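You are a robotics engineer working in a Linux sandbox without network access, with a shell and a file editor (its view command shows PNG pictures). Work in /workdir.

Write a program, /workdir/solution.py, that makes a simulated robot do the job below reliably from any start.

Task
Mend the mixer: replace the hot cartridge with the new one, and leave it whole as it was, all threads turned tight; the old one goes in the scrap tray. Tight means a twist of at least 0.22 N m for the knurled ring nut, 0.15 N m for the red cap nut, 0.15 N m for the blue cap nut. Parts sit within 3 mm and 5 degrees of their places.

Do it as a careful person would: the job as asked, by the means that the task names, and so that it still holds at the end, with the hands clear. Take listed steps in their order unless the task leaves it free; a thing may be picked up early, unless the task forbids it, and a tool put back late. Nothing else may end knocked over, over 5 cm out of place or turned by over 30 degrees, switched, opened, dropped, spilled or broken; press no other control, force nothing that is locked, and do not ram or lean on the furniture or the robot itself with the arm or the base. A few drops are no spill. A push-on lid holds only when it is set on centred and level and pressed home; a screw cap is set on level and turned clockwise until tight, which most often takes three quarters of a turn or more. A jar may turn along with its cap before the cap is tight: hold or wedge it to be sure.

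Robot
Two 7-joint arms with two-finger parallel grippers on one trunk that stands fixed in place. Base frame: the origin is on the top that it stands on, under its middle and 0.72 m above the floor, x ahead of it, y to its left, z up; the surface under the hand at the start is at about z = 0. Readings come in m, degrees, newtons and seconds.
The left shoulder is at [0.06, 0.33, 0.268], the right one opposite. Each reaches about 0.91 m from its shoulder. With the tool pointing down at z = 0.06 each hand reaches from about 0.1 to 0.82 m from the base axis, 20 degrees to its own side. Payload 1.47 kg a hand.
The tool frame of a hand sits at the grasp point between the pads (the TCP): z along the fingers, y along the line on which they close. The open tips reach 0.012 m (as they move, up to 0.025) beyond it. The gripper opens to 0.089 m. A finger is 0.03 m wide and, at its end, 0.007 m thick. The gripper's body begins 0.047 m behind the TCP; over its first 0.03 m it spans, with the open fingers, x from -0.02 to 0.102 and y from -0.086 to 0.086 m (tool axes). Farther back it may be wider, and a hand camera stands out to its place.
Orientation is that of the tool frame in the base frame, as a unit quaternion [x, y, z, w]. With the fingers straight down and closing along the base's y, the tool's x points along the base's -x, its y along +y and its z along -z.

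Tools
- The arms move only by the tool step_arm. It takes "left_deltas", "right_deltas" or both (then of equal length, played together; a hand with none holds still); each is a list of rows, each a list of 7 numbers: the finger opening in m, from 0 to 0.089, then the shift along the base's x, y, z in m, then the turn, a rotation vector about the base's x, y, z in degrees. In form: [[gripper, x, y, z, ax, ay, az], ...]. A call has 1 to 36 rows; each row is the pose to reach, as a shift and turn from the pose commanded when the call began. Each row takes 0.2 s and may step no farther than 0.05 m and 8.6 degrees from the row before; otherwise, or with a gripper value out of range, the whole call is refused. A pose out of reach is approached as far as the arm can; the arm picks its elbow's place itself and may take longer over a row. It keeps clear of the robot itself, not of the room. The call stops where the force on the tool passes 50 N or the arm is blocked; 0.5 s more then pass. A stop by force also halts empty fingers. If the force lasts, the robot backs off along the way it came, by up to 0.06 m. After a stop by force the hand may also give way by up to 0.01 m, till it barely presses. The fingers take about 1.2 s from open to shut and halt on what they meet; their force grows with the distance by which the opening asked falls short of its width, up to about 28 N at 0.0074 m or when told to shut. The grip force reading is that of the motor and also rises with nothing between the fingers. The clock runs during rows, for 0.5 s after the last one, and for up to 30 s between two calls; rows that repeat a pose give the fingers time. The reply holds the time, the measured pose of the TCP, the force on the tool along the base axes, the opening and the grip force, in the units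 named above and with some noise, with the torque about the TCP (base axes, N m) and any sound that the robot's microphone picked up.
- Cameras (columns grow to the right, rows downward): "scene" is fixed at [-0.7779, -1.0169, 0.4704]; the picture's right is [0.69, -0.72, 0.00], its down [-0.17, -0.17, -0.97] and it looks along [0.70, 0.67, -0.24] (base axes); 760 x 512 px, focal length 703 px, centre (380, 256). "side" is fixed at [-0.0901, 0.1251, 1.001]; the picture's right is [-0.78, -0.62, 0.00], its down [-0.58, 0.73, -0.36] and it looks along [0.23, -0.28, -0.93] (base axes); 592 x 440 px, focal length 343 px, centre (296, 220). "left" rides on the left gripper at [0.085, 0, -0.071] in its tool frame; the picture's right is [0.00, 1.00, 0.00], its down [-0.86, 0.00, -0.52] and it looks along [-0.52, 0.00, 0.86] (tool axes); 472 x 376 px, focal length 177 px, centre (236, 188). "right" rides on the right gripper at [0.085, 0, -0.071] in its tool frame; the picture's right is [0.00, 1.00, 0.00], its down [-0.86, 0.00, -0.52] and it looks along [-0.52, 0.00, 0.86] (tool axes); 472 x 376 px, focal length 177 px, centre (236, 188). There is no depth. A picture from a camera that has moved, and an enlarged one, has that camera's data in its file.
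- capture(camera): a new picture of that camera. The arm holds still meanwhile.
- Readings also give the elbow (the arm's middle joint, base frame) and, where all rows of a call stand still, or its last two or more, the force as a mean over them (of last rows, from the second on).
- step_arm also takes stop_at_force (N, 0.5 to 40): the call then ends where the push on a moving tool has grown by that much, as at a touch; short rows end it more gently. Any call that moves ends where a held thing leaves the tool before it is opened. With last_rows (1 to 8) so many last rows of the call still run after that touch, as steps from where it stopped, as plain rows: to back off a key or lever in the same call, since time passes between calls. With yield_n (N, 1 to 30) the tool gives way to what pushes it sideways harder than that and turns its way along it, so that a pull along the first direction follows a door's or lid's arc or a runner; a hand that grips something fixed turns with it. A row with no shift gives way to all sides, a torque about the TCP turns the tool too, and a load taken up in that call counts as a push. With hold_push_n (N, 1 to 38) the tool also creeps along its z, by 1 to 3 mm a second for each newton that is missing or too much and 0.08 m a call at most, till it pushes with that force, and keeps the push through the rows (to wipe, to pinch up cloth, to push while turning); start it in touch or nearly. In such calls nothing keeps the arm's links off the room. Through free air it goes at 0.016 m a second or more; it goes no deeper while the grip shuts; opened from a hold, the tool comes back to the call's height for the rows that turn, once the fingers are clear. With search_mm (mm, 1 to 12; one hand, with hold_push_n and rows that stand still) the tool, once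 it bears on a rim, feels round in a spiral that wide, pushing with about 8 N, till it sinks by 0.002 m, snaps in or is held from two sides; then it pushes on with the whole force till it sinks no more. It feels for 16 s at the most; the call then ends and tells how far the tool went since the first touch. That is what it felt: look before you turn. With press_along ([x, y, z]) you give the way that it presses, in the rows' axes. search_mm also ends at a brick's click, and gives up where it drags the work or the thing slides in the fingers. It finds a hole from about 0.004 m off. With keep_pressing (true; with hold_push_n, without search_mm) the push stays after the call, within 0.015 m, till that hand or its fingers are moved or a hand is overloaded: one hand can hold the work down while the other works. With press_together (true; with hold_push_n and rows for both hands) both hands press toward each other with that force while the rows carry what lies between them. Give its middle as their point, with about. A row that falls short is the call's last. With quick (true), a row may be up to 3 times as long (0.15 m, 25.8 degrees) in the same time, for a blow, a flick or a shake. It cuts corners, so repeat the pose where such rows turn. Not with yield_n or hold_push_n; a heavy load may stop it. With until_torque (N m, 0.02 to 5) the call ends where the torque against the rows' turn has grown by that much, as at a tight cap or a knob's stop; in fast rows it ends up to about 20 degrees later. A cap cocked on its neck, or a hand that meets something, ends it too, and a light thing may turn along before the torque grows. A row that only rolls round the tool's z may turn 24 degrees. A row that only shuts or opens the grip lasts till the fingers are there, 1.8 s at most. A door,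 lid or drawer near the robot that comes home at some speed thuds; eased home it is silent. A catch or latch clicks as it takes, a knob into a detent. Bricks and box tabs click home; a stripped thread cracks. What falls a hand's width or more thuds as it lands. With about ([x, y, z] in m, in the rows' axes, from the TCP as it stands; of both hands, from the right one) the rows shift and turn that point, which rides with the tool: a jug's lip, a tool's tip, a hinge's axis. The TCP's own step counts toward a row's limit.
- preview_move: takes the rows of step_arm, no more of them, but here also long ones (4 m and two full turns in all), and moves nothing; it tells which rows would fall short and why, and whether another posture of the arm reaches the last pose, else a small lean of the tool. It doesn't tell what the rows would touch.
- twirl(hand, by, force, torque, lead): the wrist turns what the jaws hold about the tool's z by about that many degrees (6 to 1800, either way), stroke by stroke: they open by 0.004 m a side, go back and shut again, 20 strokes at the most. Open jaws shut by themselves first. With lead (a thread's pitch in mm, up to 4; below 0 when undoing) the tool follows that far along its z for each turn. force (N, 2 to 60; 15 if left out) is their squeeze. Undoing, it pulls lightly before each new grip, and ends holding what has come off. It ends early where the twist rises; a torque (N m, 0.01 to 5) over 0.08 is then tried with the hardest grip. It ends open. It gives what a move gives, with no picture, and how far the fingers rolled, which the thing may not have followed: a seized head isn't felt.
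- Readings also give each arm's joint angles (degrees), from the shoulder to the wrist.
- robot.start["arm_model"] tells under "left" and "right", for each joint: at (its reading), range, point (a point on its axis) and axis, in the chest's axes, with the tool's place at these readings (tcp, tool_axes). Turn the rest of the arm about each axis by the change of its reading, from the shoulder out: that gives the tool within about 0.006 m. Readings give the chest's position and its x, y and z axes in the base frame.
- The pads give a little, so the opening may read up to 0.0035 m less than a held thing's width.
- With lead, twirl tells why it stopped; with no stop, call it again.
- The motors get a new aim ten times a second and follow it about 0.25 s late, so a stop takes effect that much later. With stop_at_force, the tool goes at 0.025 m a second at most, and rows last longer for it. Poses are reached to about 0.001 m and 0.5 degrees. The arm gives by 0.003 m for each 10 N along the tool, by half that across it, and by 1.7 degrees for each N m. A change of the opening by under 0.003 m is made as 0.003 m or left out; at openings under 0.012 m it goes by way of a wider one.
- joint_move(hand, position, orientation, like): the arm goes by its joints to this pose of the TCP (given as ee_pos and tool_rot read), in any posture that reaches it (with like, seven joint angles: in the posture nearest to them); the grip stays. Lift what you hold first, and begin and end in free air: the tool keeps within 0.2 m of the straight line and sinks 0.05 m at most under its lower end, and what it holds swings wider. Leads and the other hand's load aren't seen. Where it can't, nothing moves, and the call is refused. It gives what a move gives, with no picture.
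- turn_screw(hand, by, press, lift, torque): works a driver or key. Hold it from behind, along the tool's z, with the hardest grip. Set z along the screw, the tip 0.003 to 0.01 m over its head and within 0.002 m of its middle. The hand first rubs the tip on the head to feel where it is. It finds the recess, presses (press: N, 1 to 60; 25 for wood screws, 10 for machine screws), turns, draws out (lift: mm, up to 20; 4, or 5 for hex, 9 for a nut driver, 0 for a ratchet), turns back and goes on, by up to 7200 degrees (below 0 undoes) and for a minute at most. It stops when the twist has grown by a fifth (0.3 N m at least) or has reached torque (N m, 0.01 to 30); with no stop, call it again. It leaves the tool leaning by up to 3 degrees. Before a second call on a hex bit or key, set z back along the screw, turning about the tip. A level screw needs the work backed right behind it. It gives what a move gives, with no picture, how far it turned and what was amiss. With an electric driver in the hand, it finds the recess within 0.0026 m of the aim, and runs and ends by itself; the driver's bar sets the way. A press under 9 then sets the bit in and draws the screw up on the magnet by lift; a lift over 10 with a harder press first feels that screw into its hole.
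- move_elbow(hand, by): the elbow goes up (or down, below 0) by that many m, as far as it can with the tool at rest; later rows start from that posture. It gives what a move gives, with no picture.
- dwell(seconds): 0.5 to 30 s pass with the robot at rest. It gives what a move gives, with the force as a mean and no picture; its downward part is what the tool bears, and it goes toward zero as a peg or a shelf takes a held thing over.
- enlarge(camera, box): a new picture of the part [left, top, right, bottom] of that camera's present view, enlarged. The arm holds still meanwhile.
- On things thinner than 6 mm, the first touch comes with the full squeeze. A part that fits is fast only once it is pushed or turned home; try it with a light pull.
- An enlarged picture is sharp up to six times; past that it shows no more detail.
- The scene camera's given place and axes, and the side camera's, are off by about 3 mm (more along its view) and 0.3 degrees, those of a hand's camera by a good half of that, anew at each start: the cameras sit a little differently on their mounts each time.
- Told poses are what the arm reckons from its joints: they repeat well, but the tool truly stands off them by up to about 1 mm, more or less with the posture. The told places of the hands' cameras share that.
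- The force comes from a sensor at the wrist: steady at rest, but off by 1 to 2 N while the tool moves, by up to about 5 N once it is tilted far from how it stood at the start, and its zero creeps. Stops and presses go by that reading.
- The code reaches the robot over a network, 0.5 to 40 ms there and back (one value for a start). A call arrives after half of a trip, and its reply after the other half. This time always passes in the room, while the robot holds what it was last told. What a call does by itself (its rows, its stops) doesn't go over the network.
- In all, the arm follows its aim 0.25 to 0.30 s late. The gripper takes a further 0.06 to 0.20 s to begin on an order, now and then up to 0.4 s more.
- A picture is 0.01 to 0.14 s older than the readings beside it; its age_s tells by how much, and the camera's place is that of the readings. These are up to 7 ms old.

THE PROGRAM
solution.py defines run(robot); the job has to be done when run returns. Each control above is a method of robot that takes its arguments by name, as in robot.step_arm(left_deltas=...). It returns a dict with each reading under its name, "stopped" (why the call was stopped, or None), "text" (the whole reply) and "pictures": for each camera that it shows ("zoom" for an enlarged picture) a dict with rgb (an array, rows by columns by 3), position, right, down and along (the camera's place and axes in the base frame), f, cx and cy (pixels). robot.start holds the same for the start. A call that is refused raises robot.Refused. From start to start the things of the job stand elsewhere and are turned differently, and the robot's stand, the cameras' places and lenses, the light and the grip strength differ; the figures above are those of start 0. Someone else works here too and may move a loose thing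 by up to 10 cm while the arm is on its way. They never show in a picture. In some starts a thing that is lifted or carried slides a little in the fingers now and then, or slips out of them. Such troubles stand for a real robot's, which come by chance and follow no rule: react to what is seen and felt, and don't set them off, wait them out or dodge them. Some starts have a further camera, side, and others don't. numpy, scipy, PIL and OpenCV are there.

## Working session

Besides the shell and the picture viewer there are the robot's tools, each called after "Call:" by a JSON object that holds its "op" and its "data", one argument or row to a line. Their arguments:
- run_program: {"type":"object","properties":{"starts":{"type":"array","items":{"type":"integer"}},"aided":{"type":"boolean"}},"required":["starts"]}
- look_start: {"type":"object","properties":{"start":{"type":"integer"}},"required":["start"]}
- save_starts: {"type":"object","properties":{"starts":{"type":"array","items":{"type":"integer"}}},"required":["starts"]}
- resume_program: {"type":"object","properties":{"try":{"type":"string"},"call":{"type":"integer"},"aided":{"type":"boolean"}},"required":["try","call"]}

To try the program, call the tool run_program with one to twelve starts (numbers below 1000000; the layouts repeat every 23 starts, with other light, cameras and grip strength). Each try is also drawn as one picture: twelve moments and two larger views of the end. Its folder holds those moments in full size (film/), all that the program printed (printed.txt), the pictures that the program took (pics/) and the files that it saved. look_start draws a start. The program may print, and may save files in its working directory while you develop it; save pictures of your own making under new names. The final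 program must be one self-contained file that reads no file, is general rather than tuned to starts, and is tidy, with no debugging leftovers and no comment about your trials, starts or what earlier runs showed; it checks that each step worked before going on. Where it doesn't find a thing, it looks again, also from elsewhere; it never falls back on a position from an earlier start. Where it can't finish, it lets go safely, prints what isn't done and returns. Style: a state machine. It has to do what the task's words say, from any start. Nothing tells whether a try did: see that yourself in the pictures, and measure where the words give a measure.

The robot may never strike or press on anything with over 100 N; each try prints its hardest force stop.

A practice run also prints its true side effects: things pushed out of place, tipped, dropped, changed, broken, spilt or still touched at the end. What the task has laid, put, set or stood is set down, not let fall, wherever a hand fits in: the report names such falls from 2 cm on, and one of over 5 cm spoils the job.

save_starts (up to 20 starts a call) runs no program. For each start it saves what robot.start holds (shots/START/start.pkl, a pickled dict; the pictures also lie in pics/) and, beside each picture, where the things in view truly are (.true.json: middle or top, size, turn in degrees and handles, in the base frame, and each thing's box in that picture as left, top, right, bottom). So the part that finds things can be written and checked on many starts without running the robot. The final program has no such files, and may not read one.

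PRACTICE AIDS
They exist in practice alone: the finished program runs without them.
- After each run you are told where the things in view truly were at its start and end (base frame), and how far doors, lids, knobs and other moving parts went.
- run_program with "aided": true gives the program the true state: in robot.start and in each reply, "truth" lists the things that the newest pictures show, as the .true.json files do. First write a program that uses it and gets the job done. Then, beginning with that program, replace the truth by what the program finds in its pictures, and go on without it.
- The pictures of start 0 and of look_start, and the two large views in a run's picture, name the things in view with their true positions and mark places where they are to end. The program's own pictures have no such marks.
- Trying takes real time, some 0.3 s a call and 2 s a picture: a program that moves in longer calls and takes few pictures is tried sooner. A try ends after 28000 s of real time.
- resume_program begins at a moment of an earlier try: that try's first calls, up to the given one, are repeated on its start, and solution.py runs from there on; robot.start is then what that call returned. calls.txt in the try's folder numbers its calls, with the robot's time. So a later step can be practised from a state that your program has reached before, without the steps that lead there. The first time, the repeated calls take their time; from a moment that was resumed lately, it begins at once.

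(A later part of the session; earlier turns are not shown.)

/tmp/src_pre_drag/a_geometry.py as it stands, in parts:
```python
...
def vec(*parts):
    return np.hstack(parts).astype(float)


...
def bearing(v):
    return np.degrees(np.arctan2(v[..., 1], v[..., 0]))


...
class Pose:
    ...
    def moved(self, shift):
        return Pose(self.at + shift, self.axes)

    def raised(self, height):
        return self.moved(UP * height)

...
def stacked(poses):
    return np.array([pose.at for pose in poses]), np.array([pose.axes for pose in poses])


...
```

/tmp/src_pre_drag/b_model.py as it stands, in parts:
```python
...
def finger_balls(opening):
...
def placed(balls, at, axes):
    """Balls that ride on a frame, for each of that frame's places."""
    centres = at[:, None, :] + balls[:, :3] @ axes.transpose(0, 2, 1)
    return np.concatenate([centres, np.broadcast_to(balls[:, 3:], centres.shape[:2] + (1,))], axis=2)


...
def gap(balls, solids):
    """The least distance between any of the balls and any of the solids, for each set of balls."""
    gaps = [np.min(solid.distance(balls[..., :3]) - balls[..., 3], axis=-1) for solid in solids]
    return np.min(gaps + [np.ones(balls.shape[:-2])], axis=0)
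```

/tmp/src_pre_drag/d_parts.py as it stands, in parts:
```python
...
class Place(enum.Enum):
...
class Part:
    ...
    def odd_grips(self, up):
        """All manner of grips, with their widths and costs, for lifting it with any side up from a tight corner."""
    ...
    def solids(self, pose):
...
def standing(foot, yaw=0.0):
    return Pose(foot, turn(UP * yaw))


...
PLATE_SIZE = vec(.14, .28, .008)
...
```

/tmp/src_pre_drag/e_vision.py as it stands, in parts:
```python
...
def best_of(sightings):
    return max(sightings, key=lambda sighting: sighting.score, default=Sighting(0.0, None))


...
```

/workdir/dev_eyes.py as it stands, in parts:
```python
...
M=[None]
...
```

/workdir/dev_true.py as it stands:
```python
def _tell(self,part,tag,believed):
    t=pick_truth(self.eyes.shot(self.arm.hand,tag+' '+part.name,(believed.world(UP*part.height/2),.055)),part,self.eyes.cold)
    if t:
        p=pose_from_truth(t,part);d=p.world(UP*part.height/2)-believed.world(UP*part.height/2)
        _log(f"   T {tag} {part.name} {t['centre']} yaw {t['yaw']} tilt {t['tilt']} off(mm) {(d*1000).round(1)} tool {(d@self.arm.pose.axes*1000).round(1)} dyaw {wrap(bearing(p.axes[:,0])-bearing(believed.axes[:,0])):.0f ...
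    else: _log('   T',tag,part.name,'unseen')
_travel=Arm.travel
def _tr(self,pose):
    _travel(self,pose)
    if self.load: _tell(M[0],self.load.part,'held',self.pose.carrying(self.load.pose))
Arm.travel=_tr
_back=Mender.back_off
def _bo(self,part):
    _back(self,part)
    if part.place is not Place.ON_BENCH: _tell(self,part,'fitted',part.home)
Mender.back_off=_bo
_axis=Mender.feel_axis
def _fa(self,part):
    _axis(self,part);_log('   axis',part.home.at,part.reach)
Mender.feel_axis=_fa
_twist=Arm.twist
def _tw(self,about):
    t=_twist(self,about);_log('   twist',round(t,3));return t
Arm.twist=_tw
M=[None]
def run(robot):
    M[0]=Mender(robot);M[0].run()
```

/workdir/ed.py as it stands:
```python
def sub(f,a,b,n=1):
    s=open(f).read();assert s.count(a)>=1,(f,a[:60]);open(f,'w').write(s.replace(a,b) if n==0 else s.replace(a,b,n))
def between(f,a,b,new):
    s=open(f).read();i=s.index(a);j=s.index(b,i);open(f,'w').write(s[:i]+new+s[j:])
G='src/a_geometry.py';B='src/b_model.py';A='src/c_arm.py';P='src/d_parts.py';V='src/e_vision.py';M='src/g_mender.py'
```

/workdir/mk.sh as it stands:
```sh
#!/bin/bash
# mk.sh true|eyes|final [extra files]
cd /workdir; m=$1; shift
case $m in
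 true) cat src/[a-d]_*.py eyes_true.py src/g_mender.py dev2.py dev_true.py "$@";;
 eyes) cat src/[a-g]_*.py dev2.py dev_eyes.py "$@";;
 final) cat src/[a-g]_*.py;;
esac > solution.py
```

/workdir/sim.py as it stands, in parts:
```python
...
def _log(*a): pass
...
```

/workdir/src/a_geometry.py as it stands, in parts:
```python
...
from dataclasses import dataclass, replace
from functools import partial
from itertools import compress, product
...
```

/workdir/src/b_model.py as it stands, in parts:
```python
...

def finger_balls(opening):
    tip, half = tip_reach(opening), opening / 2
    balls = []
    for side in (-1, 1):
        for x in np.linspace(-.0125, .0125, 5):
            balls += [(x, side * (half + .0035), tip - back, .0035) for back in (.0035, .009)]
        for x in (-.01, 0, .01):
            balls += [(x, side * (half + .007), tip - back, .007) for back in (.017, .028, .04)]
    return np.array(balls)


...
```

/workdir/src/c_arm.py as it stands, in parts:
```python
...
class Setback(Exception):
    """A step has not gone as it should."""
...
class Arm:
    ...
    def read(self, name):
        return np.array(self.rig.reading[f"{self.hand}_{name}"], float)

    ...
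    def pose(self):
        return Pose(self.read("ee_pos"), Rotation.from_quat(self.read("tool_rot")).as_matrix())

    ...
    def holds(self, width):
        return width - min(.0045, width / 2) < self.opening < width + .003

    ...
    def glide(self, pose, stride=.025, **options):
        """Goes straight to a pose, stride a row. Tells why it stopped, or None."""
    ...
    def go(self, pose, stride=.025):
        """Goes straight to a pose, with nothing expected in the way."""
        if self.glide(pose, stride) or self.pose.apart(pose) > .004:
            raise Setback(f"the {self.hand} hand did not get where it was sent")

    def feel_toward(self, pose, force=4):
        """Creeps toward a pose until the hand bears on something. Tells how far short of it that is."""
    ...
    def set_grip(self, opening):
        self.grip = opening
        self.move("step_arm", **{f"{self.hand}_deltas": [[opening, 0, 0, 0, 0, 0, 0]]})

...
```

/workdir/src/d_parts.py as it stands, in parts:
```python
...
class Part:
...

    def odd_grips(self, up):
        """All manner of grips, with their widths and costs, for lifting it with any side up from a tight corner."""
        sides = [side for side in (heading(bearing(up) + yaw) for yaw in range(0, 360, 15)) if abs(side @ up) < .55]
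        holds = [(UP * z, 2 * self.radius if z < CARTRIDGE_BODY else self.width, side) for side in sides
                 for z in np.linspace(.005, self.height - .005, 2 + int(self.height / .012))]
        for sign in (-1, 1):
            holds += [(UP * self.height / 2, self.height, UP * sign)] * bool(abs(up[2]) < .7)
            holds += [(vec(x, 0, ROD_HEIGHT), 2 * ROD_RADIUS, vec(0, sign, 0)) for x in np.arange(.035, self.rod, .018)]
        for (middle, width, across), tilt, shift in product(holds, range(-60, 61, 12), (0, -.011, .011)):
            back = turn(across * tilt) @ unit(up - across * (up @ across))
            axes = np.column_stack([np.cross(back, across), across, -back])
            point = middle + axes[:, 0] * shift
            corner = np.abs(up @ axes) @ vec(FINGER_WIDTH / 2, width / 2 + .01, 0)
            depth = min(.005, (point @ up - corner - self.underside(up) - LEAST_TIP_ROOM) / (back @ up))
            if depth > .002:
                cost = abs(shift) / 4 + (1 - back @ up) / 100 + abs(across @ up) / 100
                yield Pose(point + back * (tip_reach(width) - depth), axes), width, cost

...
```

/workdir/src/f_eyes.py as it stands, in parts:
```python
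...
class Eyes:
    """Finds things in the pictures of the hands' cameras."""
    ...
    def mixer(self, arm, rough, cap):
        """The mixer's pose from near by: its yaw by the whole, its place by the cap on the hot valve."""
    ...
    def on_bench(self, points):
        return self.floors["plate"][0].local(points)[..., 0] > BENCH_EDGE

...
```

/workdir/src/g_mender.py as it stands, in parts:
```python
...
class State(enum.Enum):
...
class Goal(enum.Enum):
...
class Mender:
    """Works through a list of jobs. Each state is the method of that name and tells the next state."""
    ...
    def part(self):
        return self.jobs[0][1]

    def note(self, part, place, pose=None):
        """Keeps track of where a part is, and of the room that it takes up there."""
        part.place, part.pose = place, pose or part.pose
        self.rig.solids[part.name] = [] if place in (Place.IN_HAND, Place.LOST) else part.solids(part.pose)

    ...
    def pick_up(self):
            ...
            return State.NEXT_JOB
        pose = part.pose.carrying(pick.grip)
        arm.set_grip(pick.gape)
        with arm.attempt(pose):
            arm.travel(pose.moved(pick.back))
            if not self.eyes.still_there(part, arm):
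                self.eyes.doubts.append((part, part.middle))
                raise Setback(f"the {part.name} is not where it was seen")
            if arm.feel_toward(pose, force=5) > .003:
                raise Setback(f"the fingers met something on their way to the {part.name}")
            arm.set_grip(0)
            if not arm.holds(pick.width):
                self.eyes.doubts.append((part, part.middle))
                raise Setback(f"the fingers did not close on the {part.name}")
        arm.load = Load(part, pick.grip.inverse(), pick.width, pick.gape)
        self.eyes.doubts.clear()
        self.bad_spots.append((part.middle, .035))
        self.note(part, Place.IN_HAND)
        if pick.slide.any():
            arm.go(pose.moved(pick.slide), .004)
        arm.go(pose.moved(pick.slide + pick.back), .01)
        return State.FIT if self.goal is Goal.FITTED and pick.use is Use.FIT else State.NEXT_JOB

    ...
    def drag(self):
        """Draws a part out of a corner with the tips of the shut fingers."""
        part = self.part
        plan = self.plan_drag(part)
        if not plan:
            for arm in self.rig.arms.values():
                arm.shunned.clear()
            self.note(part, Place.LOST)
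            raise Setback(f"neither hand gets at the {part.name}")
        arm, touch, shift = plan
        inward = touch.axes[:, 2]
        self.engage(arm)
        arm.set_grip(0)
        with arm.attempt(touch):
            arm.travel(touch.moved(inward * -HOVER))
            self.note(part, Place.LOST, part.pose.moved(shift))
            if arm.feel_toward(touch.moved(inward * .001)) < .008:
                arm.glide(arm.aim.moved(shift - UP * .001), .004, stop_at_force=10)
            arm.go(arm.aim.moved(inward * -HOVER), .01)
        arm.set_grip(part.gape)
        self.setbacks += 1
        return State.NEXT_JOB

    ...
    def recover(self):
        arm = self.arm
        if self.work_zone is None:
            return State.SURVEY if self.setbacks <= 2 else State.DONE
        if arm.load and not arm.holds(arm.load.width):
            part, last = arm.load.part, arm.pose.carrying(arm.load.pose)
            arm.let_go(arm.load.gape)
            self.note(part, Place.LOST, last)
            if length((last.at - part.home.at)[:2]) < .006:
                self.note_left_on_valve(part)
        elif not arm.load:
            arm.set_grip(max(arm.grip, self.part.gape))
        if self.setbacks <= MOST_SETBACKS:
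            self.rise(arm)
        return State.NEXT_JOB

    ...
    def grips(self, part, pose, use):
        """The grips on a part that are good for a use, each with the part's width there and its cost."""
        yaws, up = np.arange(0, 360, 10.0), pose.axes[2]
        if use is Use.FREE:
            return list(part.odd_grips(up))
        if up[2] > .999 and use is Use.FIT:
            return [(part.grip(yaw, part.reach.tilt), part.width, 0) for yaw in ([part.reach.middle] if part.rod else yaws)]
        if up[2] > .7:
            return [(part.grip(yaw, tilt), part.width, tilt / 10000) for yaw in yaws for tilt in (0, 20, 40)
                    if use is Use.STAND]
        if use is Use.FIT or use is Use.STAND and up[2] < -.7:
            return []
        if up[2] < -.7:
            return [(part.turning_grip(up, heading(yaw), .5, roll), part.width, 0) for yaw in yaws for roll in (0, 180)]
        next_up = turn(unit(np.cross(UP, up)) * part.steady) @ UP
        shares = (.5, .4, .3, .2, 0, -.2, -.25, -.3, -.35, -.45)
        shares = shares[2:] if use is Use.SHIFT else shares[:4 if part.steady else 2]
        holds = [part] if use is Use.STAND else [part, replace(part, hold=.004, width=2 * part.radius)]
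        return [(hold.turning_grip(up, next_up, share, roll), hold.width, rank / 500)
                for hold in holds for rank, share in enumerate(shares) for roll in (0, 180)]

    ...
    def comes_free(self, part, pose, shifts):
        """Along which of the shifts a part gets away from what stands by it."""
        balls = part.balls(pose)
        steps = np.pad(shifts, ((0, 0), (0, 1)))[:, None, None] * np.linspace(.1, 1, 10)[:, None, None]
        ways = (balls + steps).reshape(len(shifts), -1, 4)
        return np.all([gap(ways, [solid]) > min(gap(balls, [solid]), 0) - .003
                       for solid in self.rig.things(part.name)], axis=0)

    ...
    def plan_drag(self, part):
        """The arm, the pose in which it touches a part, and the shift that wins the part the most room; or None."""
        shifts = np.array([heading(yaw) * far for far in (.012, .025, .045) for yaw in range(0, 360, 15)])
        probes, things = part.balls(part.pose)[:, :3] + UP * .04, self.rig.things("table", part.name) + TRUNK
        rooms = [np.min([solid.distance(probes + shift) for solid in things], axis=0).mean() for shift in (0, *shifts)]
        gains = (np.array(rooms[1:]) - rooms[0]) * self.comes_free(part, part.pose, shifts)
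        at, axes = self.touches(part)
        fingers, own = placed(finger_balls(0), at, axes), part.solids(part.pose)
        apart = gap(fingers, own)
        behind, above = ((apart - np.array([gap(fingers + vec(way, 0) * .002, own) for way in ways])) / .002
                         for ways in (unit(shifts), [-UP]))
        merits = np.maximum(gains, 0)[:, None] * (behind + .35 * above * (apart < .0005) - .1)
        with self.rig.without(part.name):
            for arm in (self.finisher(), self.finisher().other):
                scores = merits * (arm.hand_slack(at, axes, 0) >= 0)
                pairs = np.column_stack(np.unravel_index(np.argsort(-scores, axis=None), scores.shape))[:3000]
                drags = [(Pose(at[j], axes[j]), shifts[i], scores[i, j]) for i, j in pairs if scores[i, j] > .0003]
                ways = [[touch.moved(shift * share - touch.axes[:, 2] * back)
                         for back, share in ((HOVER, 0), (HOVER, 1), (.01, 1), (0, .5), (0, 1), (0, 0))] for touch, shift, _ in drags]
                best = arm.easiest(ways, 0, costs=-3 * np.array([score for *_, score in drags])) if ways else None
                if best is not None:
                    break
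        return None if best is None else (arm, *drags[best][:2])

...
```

```bash
cd /workdir && cat dev2.py dev_eyes.py dev_drop.py; for r in 037_start167 031_start84 030_start52 030_start69 032_start97 032_start107; do echo == $r; grep -n -m3 -E "slipped|neither" runs/$r/log.txt | cut -c1-150; done; head -c 600 runs/037_start167/calls.txt; grep -n -B3 -A8 -m1 slipped runs/037_start167/log.txt | cut -c1-170
```

```text
import time as _time
np.set_printoptions(precision=4,suppress=True,linewidth=200)
_say=print
def _log(*a): open('log.txt','a').write(' '.join(map(str,a))+'\n')
def print(*a):
    _log('!!',*a);_say(*a)
_call=Rig.call
def _logged(self,control,**k):
    self.n=getattr(self,'n',0)+1
    try: r=_call(self,control,**k)
    except Declined as e:
        _log(f'  #{self.n} DECLINED',str(e)[:150]);raise
    if control in('step_arm','joint_move','dwell'):
        h=k.get('hand') or ('left' if 'left_deltas' in k else 'right')
        rows=k.get(h+'_deltas',[])
        opt={a[:6]:b for a,b in k.items() if a in('stop_at_force','until_torque','hold_push_n','search_mm')}
        ex=[l[:200] for l in r['text'].split('\n') if not l.startswith(('left','right','time','chest','stopped','truth'))]
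        _log(f"  #{self.n} {control[:5]}{len(rows) or ''} {h[0]} t={r['time']} p={r[h+'_ee_pos']} F={r[h+'_ft_force']} Mz={r[h+'_moment'][2]} o={r[h+'_opening']} g={r[h+'_finger_force']} q={[round(x) for x in r[h+'_joint angles']]} {opt or ''} {r['stopped'] or ''} {ex or ''}")
    return r
Rig.call=_logged
def _wrap(name):
    f=getattr(Mender,name)
    def g(self):
        _log(f"@ {name} {self.part.name if self.jobs else ''} call {getattr(self.rig,'n',0)} t={self.rig.reading['time']} cpu={_time.process_time():.0f}")
        return f(self)
    setattr(Mender,name,g)
for _s in State:
    if _s.name not in('DONE','NEXT_JOB'): _wrap(_s.name.lower())
import json as _json
_TAG=['']
_NAMES={'red cap nut':'red cap nut','lever':'tap lever','shroud':'chrome shroud','ring nut':'knurled ring nut','old cartridge':'hot cartridge','new cartridge':'new cartridge'}
_call2=Rig.call
_TRUTH=[None]
def _pics(self,control,**k):
    r=_call2(self,control,**k)
    if control in('capture','enlarge'):
        _TRUTH[0]=r.get('truth');e=M[0].eyes;a=self.arms.get(k['camera'])
        open('looks.jsonl','a').write(_json.dumps(dict(n=self.n,cam=k['camera'],zoom=control=='enlarge',tag=_TAG[0],truth=r.get('truth'),grey=np.array(e.greys.get(k['camera'],0)).tolist(),offset=(a.pose.axes@e.offsets[a.hand]).tolist() if a else 0))+'\n')
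    return r
Rig.call=_pics
def _show(p): return f"{p.at} x{bearing(p.axes[:,0]):.1f} z{p.axes[:,2].round(2)}" if isinstance(p,Pose) else str(p)
def _eye(name):
    f=getattr(Eyes,name)
    def g(self,*a):
        part=next((x for x in a if isinstance(x,Part)),None)
        _TAG[0]=name+(' '+part.name if part else '')
        R=r=f(self,*a);ex=''
        if isinstance(r,Sighting): _SCORE[0]=r.score;r=r.pose
        if part and _TRUTH[0]:
            ts=[t for t in _TRUTH[0] if t['name']==_NAMES[part.name]]
            ref=r.world(vec(.022 if part.rod else 0,0,part.height/2)) if isinstance(r,Pose) and name!='mixer' else part.home.at
            if ts:
                t=min(ts,key=lambda t:length(vec(t['centre'])-ref));ex=f"TRUE {t['centre']} yaw {t['yaw']} tilt {t['tilt']} err {((ref-t['centre'])*1000).round(1)}"
        _log('   E',name,part.name if part else '',[_show(x) for x in r] if isinstance(r,tuple) else _show(r),'score %.2f'%_SCORE[0],ex)
        return R
    setattr(Eyes,name,g)
for _n in('survey','mixer','tray','in_tray','locate','spot','still_there','rod_yaw','correct','end_on'): _eye(_n)
_SCORE=[0];_sure=Sighting.sure.fget
def _su(s): _SCORE[0]=s.score;return _sure(s)
Sighting.sure=property(_su)
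_axis=Mender.feel_axis
def _fa(self,part):
    _axis(self,part);_log('   axis',part.home.at,part.reach)
Mender.feel_axis=_fa
_twist=Arm.twist
def _tw(self,about):
    t=_twist(self,about);_log('   twist',round(t,3));return t
Arm.twist=_tw
_sr=Picture.shows_ring
def _sr2(s,*a):
    v=_sr(s,*a);_log('   mouth %.2f'%v);return v
Picture.shows_ring=_sr2
M=[None]
def run(robot):
    M[0]=Mender(robot);M[0].run()


# dev only: lets parts fall on purpose, to practise the recovery
_RNG=[None];_PLAN={}
def _due(arm):
    if not arm.load: return None
    if _RNG[0] is None: _RNG[0]=np.random.default_rng(int(arm.rig.robot.start['pictures']['scene']['rgb'].sum()))
    key=id(arm.load) if _PLAN.get('part') is not arm.load.part or _PLAN.get('load') is not arm.load else None
    if key: _PLAN.update(part=arm.load.part,load=arm.load,left=int(_RNG[0].integers(0,3)) if _RNG[0].random()<P_DROP else 99)
    _PLAN['left']-=1
    return _RNG[0].uniform(.1,.9) if _PLAN['left']==-1 else None
def _drop(arm,pose,share,stride):
    poses=arm.line(arm.aim,pose,stride);k=int(len(poses)*share);load=arm.load
    _log(f'!! DROP {load.part.name} at {poses[k].at} stride {stride}')
    poses=(poses+poses[-1:]*4)[:k+4];arm.load=None
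    arm.play([(p,0 if i<k else min(.089,load.width+.02)) for i,p in enumerate(poses)]);arm.set_grip(0);arm.load=load;arm.aim=arm.pose
    raise Slipped(f'the {load.part.name} slipped from the fingers')
_go=Arm.go;_swing=Arm.swing
def _g(self,pose,stride=.025):
    s=_due(self)
    if s: _drop(self,pose,s,stride)
    return _go(self,pose,stride)
def _s(self,posture):
    s=_due(self)
    if s: _drop(self,tool_pose(self.hand,posture),s,.04)
    return _swing(self,posture)
Arm.go=_g;Arm.swing=_s
P_DROP=.25
== 037_start167
27:!! PICK_UP: the new cartridge slipped from the fingers
57:!! MAKE_ROOM: neither hand gets at the new cartridge
86:!! MAKE_ROOM: neither hand gets at the new cartridge
== 031_start84
88:!! SET_DOWN: the lever slipped from the fingers
205:!! PICK_UP: the new cartridge slipped from the fingers
221:!! PICK_UP: the new cartridge slipped from the fingers
== 030_start52
29:!! PICK_UP: the new cartridge slipped from the fingers
157:!! SET_DOWN: the lever slipped from the fingers
330:!! PICK_UP: the ring nut slipped from the fingers
== 030_start69
30:!! SET_DOWN: the new cartridge slipped from the fingers
53:!! SET_DOWN: the new cartridge slipped from the fingers
158:!! SET_DOWN: the lever slipped from the fingers
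== 032_start97
91:!! LIFT_OFF: the lever slipped from the fingers
122:!! LIFT_OFF: the shroud slipped from the fingers
240:!! FIT: the new cartridge slipped from the fingers
== 032_start107
71:!! LIFT_OFF: the red cap nut slipped from the fingers
106:!! SET_DOWN: the lever slipped from the fingers
213:!! LIFT_OFF: the old cartridge slipped from the fingers
1 1.0 s step_arm
2 2.4 s step_arm
3 5.4 s joint_move
4 7.7 s joint_move
5 9.9 s joint_move
6 9.9 s capture
7 9.9 s capture
8 11.0 s enlarge
9 11.0 s enlarge
10 11.9 s enlarge
11 11.9 s enlarge
12 13.7 s enlarge
13 13.7 s enlarge
14 15.6 s enlarge
15 15.6 s enlarge
16 15.7 s enlarge
17 16.9 s enlarge
18 17.6 s enlarge
19 19.0 s enlarge
20 20.5 s joint_move
21 24.2 s joint_move
22 26.1 s joint_move
23 28.7 s joint_move
24 31.6 s joint_move
25 31.6 s enlarge
26 31.7 s enlarge
27 36.1 s joint_move
28 36.1 s enlarge
29 38.3 s step_arm
30 39.8 s joint_move
31 39.8 s enlarge
32 43.0 s step_arm
33 44.24-  #32 step_13 r t=43.0 p=[0.123, 0.1179, 0.0862] F=[0.2, -0.5, 0.1] Mz=-0.03 o=0.0339 g=0.0 q=[79, 21, 1, 113, 3, 64, 9] {'stop_a': 5}  
25-  #33 step_1 r t=44.6 p=[0.123, 0.1178, 0.0861] F=[0.2, -0.2, 0.2] Mz=-0.02 o=0.0077 g=27.4 q=[79, 21, 1, 113, 3, 64, 9]   
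26-  #34 step_6 r t=46.2 p=[0.1237, 0.1181, 0.1362] F=[0.2, -0.5, -0.3] Mz=-0.01 o=0.0 g=22.6 q=[79, 16, 2, 110, 3, 71, 9]  stopped in row 6 (right hand): the held thing 
27:!! PICK_UP: the new cartridge slipped from the fingers
28-@ recover new cartridge call 34 t=46.2 cpu=15
29-  #35 step_1 r t=47.8 p=[0.1235, 0.118, 0.1358] F=[0.0, -0.6, -0.1] Mz=-0.01 o=0.0339 g=0.0 q=[79, 16, 2, 110, 3, 71, 9]   
30-@ search new cartridge call 35 t=47.8 cpu=15
31-  #36 joint r t=49.3 p=[0.1057, 0.0275, 0.2286] F=[0.1, 0.0, -0.4] Mz=-0.01 o=0.0339 g=0.1 q=[79, -21, 4, 138, 2, 63, 1]   
32-   E locate new cartridge [0.2049 0.1271 0.01  ] x84.9 z[ 0.4  -0.92  0.  ] score 0.50 
33-   E locate new cartridge [0.2262 0.0725 0.0054] x-51.5 z[-0.33  0.42  0.84] score 0.32 
34-   E locate new cartridge [0.2039 0.1278 0.0141] x-65.1 z[ 0.42 -0.9  -0.11] score 0.41 
35-   E spot new cartridge [0.2049 0.1271 0.01  ] x84.9 z[ 0.4  -0.92  0.  ] score 0.50 
```

```bash
cd /workdir && for r in 031_start84 030_start52 030_start69 032_start97 032_start107 036_start143; do echo == $r; n=$(grep -n -m1 "neither" runs/$r/log.txt | cut -d: -f1); head -$n runs/$r/log.txt | grep -E "^@|!!" | tail -4 | cut -c1-150; done; python - <<'E'
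exec(open('ed.py').read())
sub(M,'''* self.comes_free(part, part.pose, shifts)
''','''* self.comes_free(part, part.pose, shifts)
        gains *= self.eyes.on_bench(part.middle + 3 * shifts)
''')
E
cat > dev_drag.py <<'E'
# dev only: from a resumed moment, fetch one lost part and set it aside
CASES={(15,):'lever'}
def run(robot):
    m=M[0]=Mender(robot);T={t['name']:t for t in robot.start['truth']} if robot.start.get('truth') else {}
    Eyes.mixer=lambda s,arm,rough,cap:rough
    sv=Eyes.survey
    def survey(s):
        _,tray,leaflet,rack=sv(s);mixer=standing(vec(.065,round((tray.at[1]+.375)/.075)*.075,0))
        s.floors['plate']=standing(mixer.at-vec(0,.075,0)),PLATE_SIZE
        return mixer,tray,leaflet,rack
    Eyes.survey=survey
    Eyes.spot,sp=(lambda *a:best_of([])),Eyes.spot
    m.survey();Eyes.spot=sp
    y=m.mixer.at[1];name,x,dy=WHICH(y,robot.start['time'])
    i=[p.name for p in m.parts].index(name);p=m.parts[i]
    for o in m.parts[:min(i+1,5)]: m.note(o,Place.LOST)
    m.note(p,Place.LOST,standing(vec(.065+x,y-.075+dy,0)));m.jobs=[(Goal.MOVED,p)]
    Mender.survey=lambda s:State.NEXT_JOB
    m.run()
E
```

```text
== 031_start84
@ fit shroud call 278 t=593.4 cpu=27
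@ pick_up lever call 286 t=606.4 cpu=27
@ make_room lever call 286 t=606.4 cpu=29
!! MAKE_ROOM: neither hand gets at the lever
== 030_start52
@ fit shroud call 378 t=783.6 cpu=35
@ pick_up lever call 388 t=803.0 cpu=38
@ make_room lever call 388 t=803.0 cpu=38
!! MAKE_ROOM: neither hand gets at the lever
== 030_start69
@ search old cartridge call 225 t=480.3 cpu=45
@ pick_up old cartridge call 229 t=481.6 cpu=49
@ make_room old cartridge call 229 t=481.6 cpu=49
!! MAKE_ROOM: neither hand gets at the old cartridge
== 032_start97
@ pick_up new cartridge call 252 t=504.4 cpu=49
@ pick_up new cartridge call 255 t=510.0 cpu=50
@ make_room new cartridge call 255 t=510.0 cpu=52
!! MAKE_ROOM: neither hand gets at the new cartridge
== 032_start107
@ search red cap nut call 527 t=1030.1 cpu=84
@ pick_up red cap nut call 555 t=1051.2 cpu=95
@ make_room red cap nut call 555 t=1051.2 cpu=96
!! MAKE_ROOM: neither hand gets at the red cap nut
== 036_start143
@ search shroud call 722 t=1172.5 cpu=133
@ pick_up shroud call 726 t=1173.7 cpu=136
@ make_room shroud call 726 t=1173.7 cpu=139
!! MAKE_ROOM: neither hand gets at the shroud
```

```bash
cd /workdir && python - <<'E'
s=open('dev_drag.py').read()
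s=s.replace("CASES={(15,):'lever'}","""CASES={606:('lever',.164,-.021),803:('lever',.176,-.075),481:('old cartridge',.171,-.123),510:('new cartridge',-.012,.108),1051:('red cap nut',-.048,.085),1173:('shroud',.024,-.236),47:('new cartridge',.156,-.054)}
def WHICH(y,t): return CASES[min(CASES,key=lambda k:abs(k-t))]
_pd=Mender.plan_drag
def _pd2(s,p):
    d=_pd(s,p);_log('   DRAG',d and (d[0].hand,d[1].at,d[1].axes[:,2],bearing(d[1].axes[:,0]),d[2]));return d
Mender.plan_drag=_pd2""")
s=s.replace("    m.survey();Eyes.spot=sp","    go=Arm.go;Arm.go=lambda a,p:a.aim.at[2]<.15 and go(a,a.aim.raised(.1))\n    m.survey();Eyes.spot=sp;Arm.go=go")
open('dev_drag.py','w').write(s)
E
./mk.sh eyes dev_drag.py; cat sm.sh
```

```text
#!/bin/bash
# sm.sh run: the story of a run in brief
grep -E '^!!|   E spot|^@ (make_room|withdraw)' runs/$1/log.txt | sed -E 's/ score / s/; s/\[ +/[/g; s/ +/ /g; s/ t=.*//' | cut -c1-${2:-170} | uniq | head -${3:-40}
```

Call:
{"op": "resume_program", "data": {
  "try": "037_start167",
  "call": 35,
  "aided": true
}}

```text
start 167: the program crashed; ended at 71 s after 26 calls; force stops 0; side effects: none; picture: runs/038_start167/film.png
truly, at the start (base frame, m): new cartridge middle [0.119, 0.111, 0.047], turned 164.0 degrees; chrome shroud middle [0.065, 0.225, 0.062], turned -90.0 degrees; tap lever middle [0.043, 0.225, 0.089], turned -90.0 degrees; chrome shroud middle [0.065, 0.075, 0.062], turned -90.0 degrees; tap lever middle [0.043, 0.075, 0.089], turned -90.0 degrees; red cap nut middle [0.065, 0.225, 0.106], turned -90.0 degrees; blue cap nut middle [0.065, 0.075, 0.106], turned -90.0 degrees; scrap top [0.235, -0.15, 0.004], turned -90.0 degrees; leaflet middle [0.386, 0.257, 0.133], turned -102.0 degrees;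 scrap tray middle [0.235, -0.15, 0.015], turned -90.0 degrees
truly, at the end (base frame, m): new cartridge middle [0.219, 0.091, 0.01], turned -156.0 degrees; chrome shroud middle [0.065, 0.225, 0.062], turned -90.0 degrees; tap lever middle [0.043, 0.225, 0.089], turned -90.0 degrees; chrome shroud middle [0.065, 0.075, 0.062], turned -90.0 degrees; tap lever middle [0.043, 0.075, 0.089], turned -90.0 degrees; red cap nut middle [0.065, 0.225, 0.106], turned -90.0 degrees; blue cap nut middle [0.065, 0.075, 0.106], turned -90.0 degrees; scrap top [0.235, -0.15, 0.004], turned -90.0 degrees; leaflet middle [0.386, 0.257, 0.133], turned -102.0 degrees; scrap tray middle [0.235, -0.15, 0.015], turned -90.0 degrees
Traceback (most recent call last):
  File "solution.py", line 2326, in run
    m.survey();Eyes.spot=sp;Arm.go=go
    ~~~~~~~~^^
  File "solution.py", line 2257, in g
    return f(self)
  File "solution.py", line 1537, in survey
    arm.travel(ready_pose(arm).moved(vec(.03, .05 * SIDE[arm.hand], 0) * self.setbacks))
    ~~~~~~~~~~^^^^^^^^^^^^^^^^^^^^^^^^^^^^^^^^^^^^^^^^^^^^^^^^^^^^^^^^^^^^^^^^^^^^^^^^^^
  File "solution.py", line 570, in travel
    self.take_posture(postures[0])
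    ~~~~~~~~~~~~~~~~~^^^^^^^^^^^^^
  File "solution.py", line 541, in take_posture
    raise Setback(f"the {self.hand} arm does not get through")
<run_path>.Setback: the left arm does not get through
```

```bash
cd /workdir && cut -c1-210 runs/038_start167/log.txt | head -14; sed -n 20,24p runs/037_start167/log.txt | cut -c1-200; grep -n "joint l" runs/037_start167/log.txt | head -6| cut -c1-200
```

```text
@ survey new cartridge call 0 t=47.8 cpu=0
  #1 step_4 r t=49.1 p=[0.1232, 0.1174, 0.2355] F=[0.2, -0.6, -0.6] Mz=-0.03 o=0.0889 g=0.1 q=[78, 11, 3, 101, 3, 86, 10]   
  #2 joint l t=53.1 p=[-0.2753, 0.3003, 0.3938] F=[0.1, 0.0, -0.2] Mz=0.0 o=0.0889 g=0.0 q=[-170, 1, -26, 90, 16, 122, 42]   
  #3 DECLINED joint_move was refused: it found no way there; nothing moved
  #4 joint l t=54.6 p=[-0.1696, 0.4837, 0.4739] F=[0.0, 0.0, 0.2] Mz=-0.02 o=0.0889 g=0.0 q=[-130, -20, -31, 97, 22, 120, 36]   
  #5 DECLINED joint_move was refused: it found no way there; nothing moved
  #6 step_6 l t=56.8 p=[-0.0356, 0.5207, 0.5251] F=[0.1, 0.0, -0.1] Mz=0.0 o=0.0889 g=0.1 q=[-151, -26, -5, 99, 38, 133, 10]   
  #7 joint l t=61.2 p=[-0.2453, 0.4783, 0.8078] F=[0.5, -0.3, -0.2] Mz=0.0 o=0.0889 g=0.1 q=[-158, 8, -56, 8, 65, 118, -37]   
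  #8 DECLINED joint_move was refused: it found no way there; nothing moved
  #9 joint l t=62.9 p=[-0.1058, 0.4715, 0.8637] F=[0.3, 0.1, -0.1] Mz=0.03 o=0.0889 g=0.1 q=[-112, -22, -36, 40, 36, 104, -33]   
  #10 DECLINED joint_move was refused: it found no way there; nothing moved
  #11 step_6 l t=64.7 p=[-0.0578, 0.4754, 0.8476] F=[0.0, 0.1, -0.1] Mz=0.0 o=0.0889 g=0.2 q=[-131, -23, -34, 51, 63, 113, -43]   
  #12 DECLINED joint_move was refused: it found no way there; nothing moved
  #13 DECLINED joint_move was refused: it found no way there; nothing moved
   E locate new cartridge [0.121  0.1103 0.008 ] x0.0 z[0. 0. 1.] score 0.74 
  #29 step_1 r t=38.3 p=[0.1017, 0.0283, 0.1759] F=[0.3, 0.1, 0.0] Mz=0.01 o=0.0339 g=0.0 q=[82, -17, 1, 144, 0, 54, 3]   
  #30 joint r t=39.8 p=[0.1236, 0.1176, 0.1359] F=[0.4, -0.4, -0.2] Mz=-0.02 o=0.0339 g=0.1 q=[80, 16, 1, 110, 3, 71, 9]   
   E still_there new cartridge True score 0.74 
  #32 step_13 r t=43.0 p=[0.123, 0.1179, 0.0862] F=[0.2, -0.5, 0.1] Mz=-0.03 o=0.0339 g=0.0 q=[79, 21, 1, 113, 3, 64, 9] {'stop_a': 5}  
4:  #3 joint l t=5.4 p=[0.2492, 0.2499, 0.4] F=[0.3, 0.0, 0.2] Mz=-0.01 o=0.0889 g=0.0 q=[21, -50, 1, 127, 0, 102, 22]   
12:  #20 joint l t=20.5 p=[0.2494, 0.2499, 0.4001] F=[0.2, 0.0, 0.1] Mz=-0.01 o=0.0889 g=0.0 q=[21, -50, 1, 127, 0, 102, 22]   
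13:  #21 joint l t=24.2 p=[0.2963, 0.5484, 0.48] F=[0.2, -0.3, 0.0] Mz=0.01 o=0.0889 g=0.0 q=[-43, -28, 0, 102, 0, 99, 25]   
14:  #22 joint l t=26.1 p=[-0.0776, 0.7573, 0.5212] F=[0.0, -0.2, 0.2] Mz=0.0 o=0.0889 g=0.0 q=[-101, -6, -6, 77, -1, 96, 29]   
15:  #23 joint l t=28.7 p=[-0.4989, 0.5343, 0.3118] F=[0.1, 0.0, -0.1] Mz=0.0 o=0.0889 g=0.0 q=[-157, 25, -4, 70, 2, 85, 21]   
```

```bash
cd /workdir && sed -i 's/^    go=Arm.go;/    del UNSEEN[1:];go=Arm.go;/' dev_drag.py && ./mk.sh eyes dev_drag.py
```

```text
(no output)
```

Call:
{"op": "resume_program", "data": {
  "try": "037_start167",
  "call": 35,
  "aided": true
}}

```text
start 167: the program crashed; ended at 62 s after 33 calls; force stops 0; side effects: none; picture: runs/039_start167/film.png
truly, at the start (base frame, m): new cartridge middle [0.119, 0.111, 0.047], turned 164.0 degrees; chrome shroud middle [0.065, 0.225, 0.062], turned -90.0 degrees; tap lever middle [0.043, 0.225, 0.089], turned -90.0 degrees; chrome shroud middle [0.065, 0.075, 0.062], turned -90.0 degrees; tap lever middle [0.043, 0.075, 0.089], turned -90.0 degrees; red cap nut middle [0.065, 0.225, 0.106], turned -90.0 degrees; blue cap nut middle [0.065, 0.075, 0.106], turned -90.0 degrees; scrap top [0.235, -0.15, 0.004], turned -90.0 degrees; leaflet middle [0.386, 0.257, 0.133], turned -102.0 degrees; scrap tray middle [0.235, -0.15, 0.015], turned -90.0 degrees
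truly, at the end (base frame, m): new cartridge middle [0.219, 0.091, 0.01], turned -156.0 degrees; chrome shroud middle [0.065, 0.225, 0.062], turned -90.0 degrees; tap lever middle [0.043, 0.225, 0.089], turned -90.0 degrees; chrome shroud middle [0.065, 0.075, 0.062], turned -90.0 degrees; tap lever middle [0.043, 0.075, 0.089], turned -90.0 degrees; red cap nut middle [0.065, 0.225, 0.106], turned -90.0 degrees; blue cap nut middle [0.065, 0.075, 0.106], turned -90.0 degrees; scrap top [0.235, -0.15, 0.004], turned -90.0 degrees; leaflet middle [0.386, 0.257, 0.133], turned -102.0 degrees; scrap tray middle [0.235, -0.15, 0.015], turned -90.0 degrees
Traceback (most recent call last):
  File "solution.py", line 2326, in run
    m.survey();Eyes.spot=sp;Arm.go=go
    ~~~~~~~~^^
  File "solution.py", line 2257, in g
    return f(self)
  File "solution.py", line 1537, in survey
    arm.travel(ready_pose(arm).moved(vec(.03, .05 * SIDE[arm.hand], 0) * self.setbacks))
    ~~~~~~~~~~^^^^^^^^^^^^^^^^^^^^^^^^^^^^^^^^^^^^^^^^^^^^^^^^^^^^^^^^^^^^^^^^^^^^^^^^^^
  File "solution.py", line 570, in travel
    self.take_posture(postures[0])
    ~~~~~~~~~~~~~~~~~^^^^^^^^^^^^^
  File "solution.py", line 541, in take_posture
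    raise Setback(f"the {self.hand} arm does not get through")
<run_path>.Setback: the left arm does not get through
```

```bash
cd /workdir && cut -c1-170 runs/039_start167/log.txt | head -12; grep -n "joint l" runs/037_start167/log.txt | sed -n 5,7p| cut -c1-200
```

```text
@ survey new cartridge call 0 t=47.8 cpu=0
  #1 step_4 r t=49.1 p=[0.1236, 0.1177, 0.2355] F=[0.0, -0.8, -0.4] Mz=-0.02 o=0.0889 g=0.1 q=[78, 11, 3, 101, 3, 86, 10]   
  #2 joint l t=51.6 p=[-0.1501, 0.7888, 0.3799] F=[0.1, -0.2, 0.0] Mz=0.0 o=0.0889 g=0.0 q=[-110, 7, -5, 84, 1, 89, 21]   
  #3 DECLINED joint_move was refused: it found no way there; nothing moved
  #4 joint l t=52.8 p=[0.0458, 0.7835, 0.4018] F=[0.2, -0.4, 0.2] Mz=0.0 o=0.0889 g=0.0 q=[-96, -3, 3, 92, 1, 91, 21]   
  #5 DECLINED joint_move was refused: it found no way there; nothing moved
  #6 step_6 l t=55.4 p=[0.2052, 0.7052, 0.4167] F=[0.2, -0.3, 0.1] Mz=0.01 o=0.0889 g=0.1 q=[-79, -12, 8, 99, 3, 94, 20]   
  #7 DECLINED joint_move was refused: it found no way there; nothing moved
  #8 DECLINED joint_move was refused: it found no way there; nothing moved
  #9 DECLINED joint_move was refused: it found no way there; nothing moved
  #10 step_6 l t=57.1 p=[0.2985, 0.5925, 0.4229] F=[0.2, 0.0, 0.0] Mz=0.01 o=0.0889 g=0.1 q=[-72, -22, 18, 106, 7, 96, 16]   
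  #11 DECLINED joint_move was refused: it found no way there; nothing moved
15:  #23 joint l t=28.7 p=[-0.4989, 0.5343, 0.3118] F=[0.1, 0.0, -0.1] Mz=0.0 o=0.0889 g=0.0 q=[-157, 25, -4, 70, 2, 85, 21]   
```

```bash
cd /workdir && sed -i 's/^    del UNSEEN\[1:\];go=Arm.go;/    m.rig.arms=dict(sorted(m.rig.arms.items(),key=lambda kv:abs(kv[1].aim.at[1])));del UNSEEN[1:];go=Arm.go;/' dev_drag.py && ./mk.sh eyes dev_drag.py
```

```text
(no output)
```

Call:
{"op": "resume_program", "data": {
  "try": "037_start167",
  "call": 35,
  "aided": true
}}

```text
start 167: the program ran to its end; ended at 367 s after 160 calls; force stops 0; side effects: none; picture: runs/040_start167/film.png
truly, at the start (base frame, m): new cartridge middle [0.119, 0.111, 0.047], turned 164.0 degrees; chrome shroud middle [0.065, 0.225, 0.062], turned -90.0 degrees; tap lever middle [0.043, 0.225, 0.089], turned -90.0 degrees; chrome shroud middle [0.065, 0.075, 0.062], turned -90.0 degrees; tap lever middle [0.043, 0.075, 0.089], turned -90.0 degrees; red cap nut middle [0.065, 0.225, 0.106], turned -90.0 degrees; blue cap nut middle [0.065, 0.075, 0.106], turned -90.0 degrees; scrap top [0.235, -0.15, 0.004], turned -90.0 degrees; leaflet middle [0.386, 0.257, 0.133], turned -102.0 degrees; scrap tray middle [0.235, -0.15, 0.015], turned -90.0 degrees
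truly, at the end (base frame, m): new cartridge middle [0.281, 0.002, 0.039], turned -87.0 degrees; chrome shroud middle [0.065, 0.225, 0.062], turned -90.0 degrees; tap lever middle [0.043, 0.225, 0.089], turned -90.0 degrees; chrome shroud middle [0.065, 0.075, 0.062], turned -90.0 degrees; tap lever middle [0.043, 0.075, 0.089], turned -90.0 degrees; red cap nut middle [0.065, 0.225, 0.106], turned -90.0 degrees; blue cap nut middle [0.065, 0.075, 0.106], turned -90.0 degrees; scrap top [0.235, -0.15, 0.004], turned -90.0 degrees; leaflet middle [0.386, 0.257, 0.133], turned -102.0 degrees
PICK_UP: the fingers did not close on the new cartridge
PICK_UP: the fingers did not close on the new cartridge
The mixer is mended.
```

```bash
cd /workdir; grep -E "^@|!!|DRAG|E spot|stop_a.: 10|step_1 " runs/040_start167/log.txt | sed -E 's/ q=\[.*\]//; s/ +/ /g; s/ cpu.*//' | cut -c1-190 | head -60
```

```text
@ survey new cartridge call 0 t=47.8
@ search new cartridge call 21 t=76.7
 E spot new cartridge [0.2039 0.1275 0.01 ] x83.8 z[ 0.39 -0.92 0. ] score 0.38 TRUE [0.219, 0.091, 0.01] yaw -156.0 tilt 90 err [0. 0.5 0. ]
 E spot new cartridge [0.1881 0.1319 0.0072] x149.4 z[ 0.62 -0.37 0.69] score 0.27 TRUE [0.219, 0.091, 0.01] yaw -156.0 tilt 90 err [-6.7 26.6 24.3]
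 E spot new cartridge [0.1926 0.1193 0.0034] x-133.1 z[0.23 0.25 0.94] score 0.29 TRUE [0.219, 0.091, 0.01] yaw -156.0 tilt 90 err [-17.3 38. 30.1]
 E spot new cartridge [0.2063 0.1285 0.01 ] x84.5 z[ 0.4 -0.92 0. ] score 0.55 TRUE [0.219, 0.091, 0.01] yaw -156.0 tilt 90 err [2.8 1.7 0. ]
 E spot new cartridge [ 0.27 -0.0957 0.004 ] x0.0 z[0. 0. 1.] score 0.12 TRUE [0.219, 0.091, 0.01] yaw -156.0 tilt 90 err [ 51. -186.7 33. ]
@ pick_up new cartridge call 46 t=116.9
@ make_room new cartridge call 46 t=116.9
@ drag new cartridge call 46 t=116.9
 DRAG ('right', array([0.2004, 0.1011, 0.0438]), array([ 0.1369, -0.0678, -0.9883]), np.float64(67.66682694160222), array([-0.0435, 0.0116, 0. ]))
 #47 step_1 r t=128.6 p=[0.2066, -0.1382, 0.229] F=[0.0, 0.1, 0.0] Mz=-0.01 o=0.0 g=22.3 
 #50 step_1 r t=134.9 p=[0.2011, 0.1008, 0.0445] F=[0.0, -0.6, 2.3] Mz=0.01 o=0.0 g=22.4 {'stop_a': 4} 
 #51 step_12 r t=137.9 p=[0.1568, 0.1122, 0.0423] F=[0.2, -0.2, 0.1] Mz=0.0 o=0.0 g=22.5 {'stop_a': 10} 
 #53 step_1 r t=140.8 p=[0.1505, 0.1151, 0.0915] F=[0.3, -0.4, -0.2] Mz=0.02 o=0.0339 g=0.1 
@ search new cartridge call 53 t=140.8
 E spot new cartridge [0.1955 0.1335 0.01 ] x84.6 z[ 0.4 -0.92 0. ] score 0.58 TRUE [0.21, 0.098, 0.01] yaw -157.0 tilt 90 err [ 1.1 -0.3 0. ]
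 E spot new cartridge [0.1895 0.1319 0.01 ] x86.7 z[ 0.43 -0.9 0. ] score 0.36 TRUE [0.21, 0.098, 0.01] yaw -157.0 tilt 90 err [-3.7 -1.3 0. ]
 E spot new cartridge [0.1963 0.1326 0.01 ] x84.9 z[ 0.4 -0.92 0. ] score 0.36 TRUE [0.21, 0.098, 0.01] yaw -157.0 tilt 90 err [ 2.1 -1.1 0. ]
 E spot new cartridge [0.1976 0.1352 0.01 ] x84.5 z[ 0.4 -0.92 0. ] score 0.64 TRUE [0.21, 0.098, 0.01] yaw -157.0 tilt 90 err [3.1 1.4 0. ]
@ pick_up new cartridge call 74 t=182.7
@ make_room new cartridge call 74 t=182.7
@ drag new cartridge call 74 t=182.7
 DRAG ('right', array([0.199 , 0.0876, 0.0373]), array([ 0.1157, 0.1834, -0.9762]), np.float64(145.7231383076473), array([-0.0435, 0.0116, 0. ]))
 #75 step_1 r t=195.9 p=[0.0555, 0.0671, 0.2285] F=[0.1, -0.8, 0.0] Mz=0.0 o=0.0 g=22.5 
 #78 step_1 r t=201.9 p=[0.1994, 0.0878, 0.0387] F=[0.0, -0.6, 0.3] Mz=0.02 o=0.0 g=22.8 {'stop_a': 4} stopped in row 1 (right hand): the force on the tool changed by as much as was asked; t
 #79 step_12 r t=204.9 p=[0.1551, 0.0994, 0.0379] F=[0.1, -0.3, 0.0] Mz=0.02 o=0.0 g=22.8 {'stop_a': 10} 
 #81 step_1 r t=207.8 p=[0.1496, 0.0897, 0.0867] F=[-0.1, -0.4, 0.0] Mz=0.02 o=0.0339 g=0.1 
@ search new cartridge call 81 t=207.8
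 E spot new cartridge [0.1962 0.1363 0.01 ] x86.0 z[ 0.42 -0.91 0. ] score 0.58 TRUE [0.21, 0.099, 0.01] yaw -155.0 tilt 90 err [2.6 1.9 0. ]
 E spot new cartridge [0.1935 0.1342 0.01 ] x86.3 z[ 0.43 -0.9 0. ] score 0.38 TRUE [0.21, 0.099, 0.01] yaw -155.0 tilt 90 err [ 0.1 -0.1 0. ]
 E spot new cartridge [0.1953 0.1331 0.01 ] x86.7 z[ 0.43 -0.9 0. ] score 0.33 TRUE [0.21, 0.099, 0.01] yaw -155.0 tilt 90 err [ 2.1 -1.1 0. ]
 E spot new cartridge [0.1968 0.1362 0.01 ] x83.5 z[ 0.38 -0.92 0. ] score 0.43 TRUE [0.21, 0.099, 0.01] yaw -155.0 tilt 90 err [1.6 1.1 0. ]
 E spot new cartridge [0.2068 0.1169 0.0061] x90.7 z[ 0.01 -0.61 0.79] score 0.43 TRUE [0.21, 0.099, 0.01] yaw -155.0 tilt 90 err [-2.9 -6.1 26.9]
@ pick_up new cartridge call 105 t=249.1
@ make_room new cartridge call 105 t=249.1
@ drag new cartridge call 105 t=249.1
 DRAG ('right', array([0.2007, 0.0917, 0.0417]), array([-0.0327, 0.2634, -0.9641]), np.float64(27.717003039145613), array([-0.0435, 0.0116, 0. ]))
 #106 step_1 r t=267.9 p=[0.1967, -0.0766, 0.229] F=[-0.4, -0.2, 0.2] Mz=0.0 o=0.0 g=22.5 
 #109 step_1 r t=274.6 p=[0.2008, 0.092, 0.0423] F=[1.0, -1.4, 2.1] Mz=0.0 o=0.0 g=21.8 {'stop_a': 4} 
 #110 step_12 r t=276.6 p=[0.1818, 0.0965, 0.0424] F=[0.2, -0.6, 1.0] Mz=0.01 o=0.0 g=22.7 {'stop_a': 10} stopped in row 8 (right hand): the force on the tool changed by as much as was asked
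 #112 step_1 r t=279.6 p=[0.1838, 0.0838, 0.0893] F=[0.1, 0.0, 0.0] Mz=-0.01 o=0.0339 g=0.0 
@ search new cartridge call 112 t=279.6
 E spot new cartridge [0.1778 0.1404 0.01 ] x82.7 z[ 0.37 -0.93 0. ] score 0.62 TRUE [0.191, 0.105, 0.01] yaw -158.0 tilt 90 err [ 1.2 -0.8 0. ]
@ pick_up new cartridge call 115 t=281.2
 #118 step_1 r t=286.6 p=[0.1495, 0.0304, 0.1391] F=[-0.1, 0.0, 0.3] Mz=0.0 o=0.0161 g=0.0 
 #122 step_1 r t=292.3 p=[0.1939, 0.0885, 0.0302] F=[0.0, -0.7, 0.2] Mz=0.04 o=0.014 g=27.4 
!! PICK_UP: the fingers did not close on the new cartridge
@ recover new cartridge call 122 t=292.3
 #123 step_1 r t=293.7 p=[0.1919, 0.088, 0.0299] F=[-2.7, 0.4, -1.1] Mz=0.05 o=0.0333 g=0.0 
@ pick_up new cartridge call 123 t=293.7
 #132 step_1 l t=317.6 p=[0.1787, 0.0208, 0.1388] F=[0.3, 0.2, 0.3] Mz=0.0 o=0.0161 g=0.1 
 #136 step_1 l t=325.2 p=[0.1921, 0.0885, 0.0307] F=[0.2, 0.4, 0.3] Mz=-0.01 o=0.014 g=27.6 
!! PICK_UP: the fingers did not close on the new cartridge
@ recover new cartridge call 136 t=325.2
 #137 step_1 l t=326.4 p=[0.1909, 0.0886, 0.0301] F=[-3.0, -0.3, -1.1] Mz=-0.03 o=0.0336 g=0.0 
@ pick_up new cartridge call 140 t=329.3
 #143 step_1 l t=338.5 p=[0.1489, 0.0314, 0.139] F=[0.2, 0.3, 0.2] Mz=-0.01 o=0.0157 g=0.1 
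 #147 step_1 l t=345.9 p=[0.1928, 0.0811, 0.0342] F=[0.1, 0.4, 0.1] Mz=-0.02 o=0.0077 g=27.9 
@ set_down new cartridge call 148 t=347.7
```

```bash
cd /workdir && python - <<'E'
exec(open('ed.py').read())
sub(M,"if arm.feel_toward(touch.moved(inward * .001)) < .008:","if arm.feel_toward(touch.moved(inward * .0025)) < .01:")
sub(M,'''            if arm.feel_toward(pose, force=5) > .003:
                raise Setback(f"the fingers met something on their way to the {part.name}")
            arm.set_grip(0)
            if not arm.holds(pick.width):
                self.eyes.doubts.append((part, part.middle))
''','''            if arm.feel_toward(pose, force=5) > .003:
                arm.glide(pose.moved(pick.back), .01)
                raise Setback(f"the fingers met something on their way to the {part.name}")
            arm.set_grip(0)
            if not arm.holds(pick.width):
                arm.set_grip(pick.gape)
                arm.glide(pose.moved(pick.back), .01)
                self.eyes.doubts.append((part, part.middle))
''')
sub(M,'''        elif not arm.load:
            arm.set_grip(max(arm.grip, self.part.gape))
''','''        elif not arm.load and not arm.grip:
            arm.set_grip(self.part.gape)
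''')
sub(M,'''            return list(part.odd_grips(up))
''','''            own = part.solids(standing(np.zeros(3)))
            return [(grip, width, cost) for grip, width, cost in part.odd_grips(up)
                    if gap(placed(finger_balls(width + .003), *stacked([grip])), own) > 0]
''')
sub(P,"balls = []\n" if 0 else "def odd_grips","def odd_grips")
sub(B,"def finger_balls(opening):","@lru_cache(64)\ndef finger_balls(opening):") if 'def finger_balls' in open(B).read() else None
sub(G,"from functools import partial","from functools import lru_cache, partial")
E
./mk.sh eyes dev_drag.py
```

```text
(no output)
```

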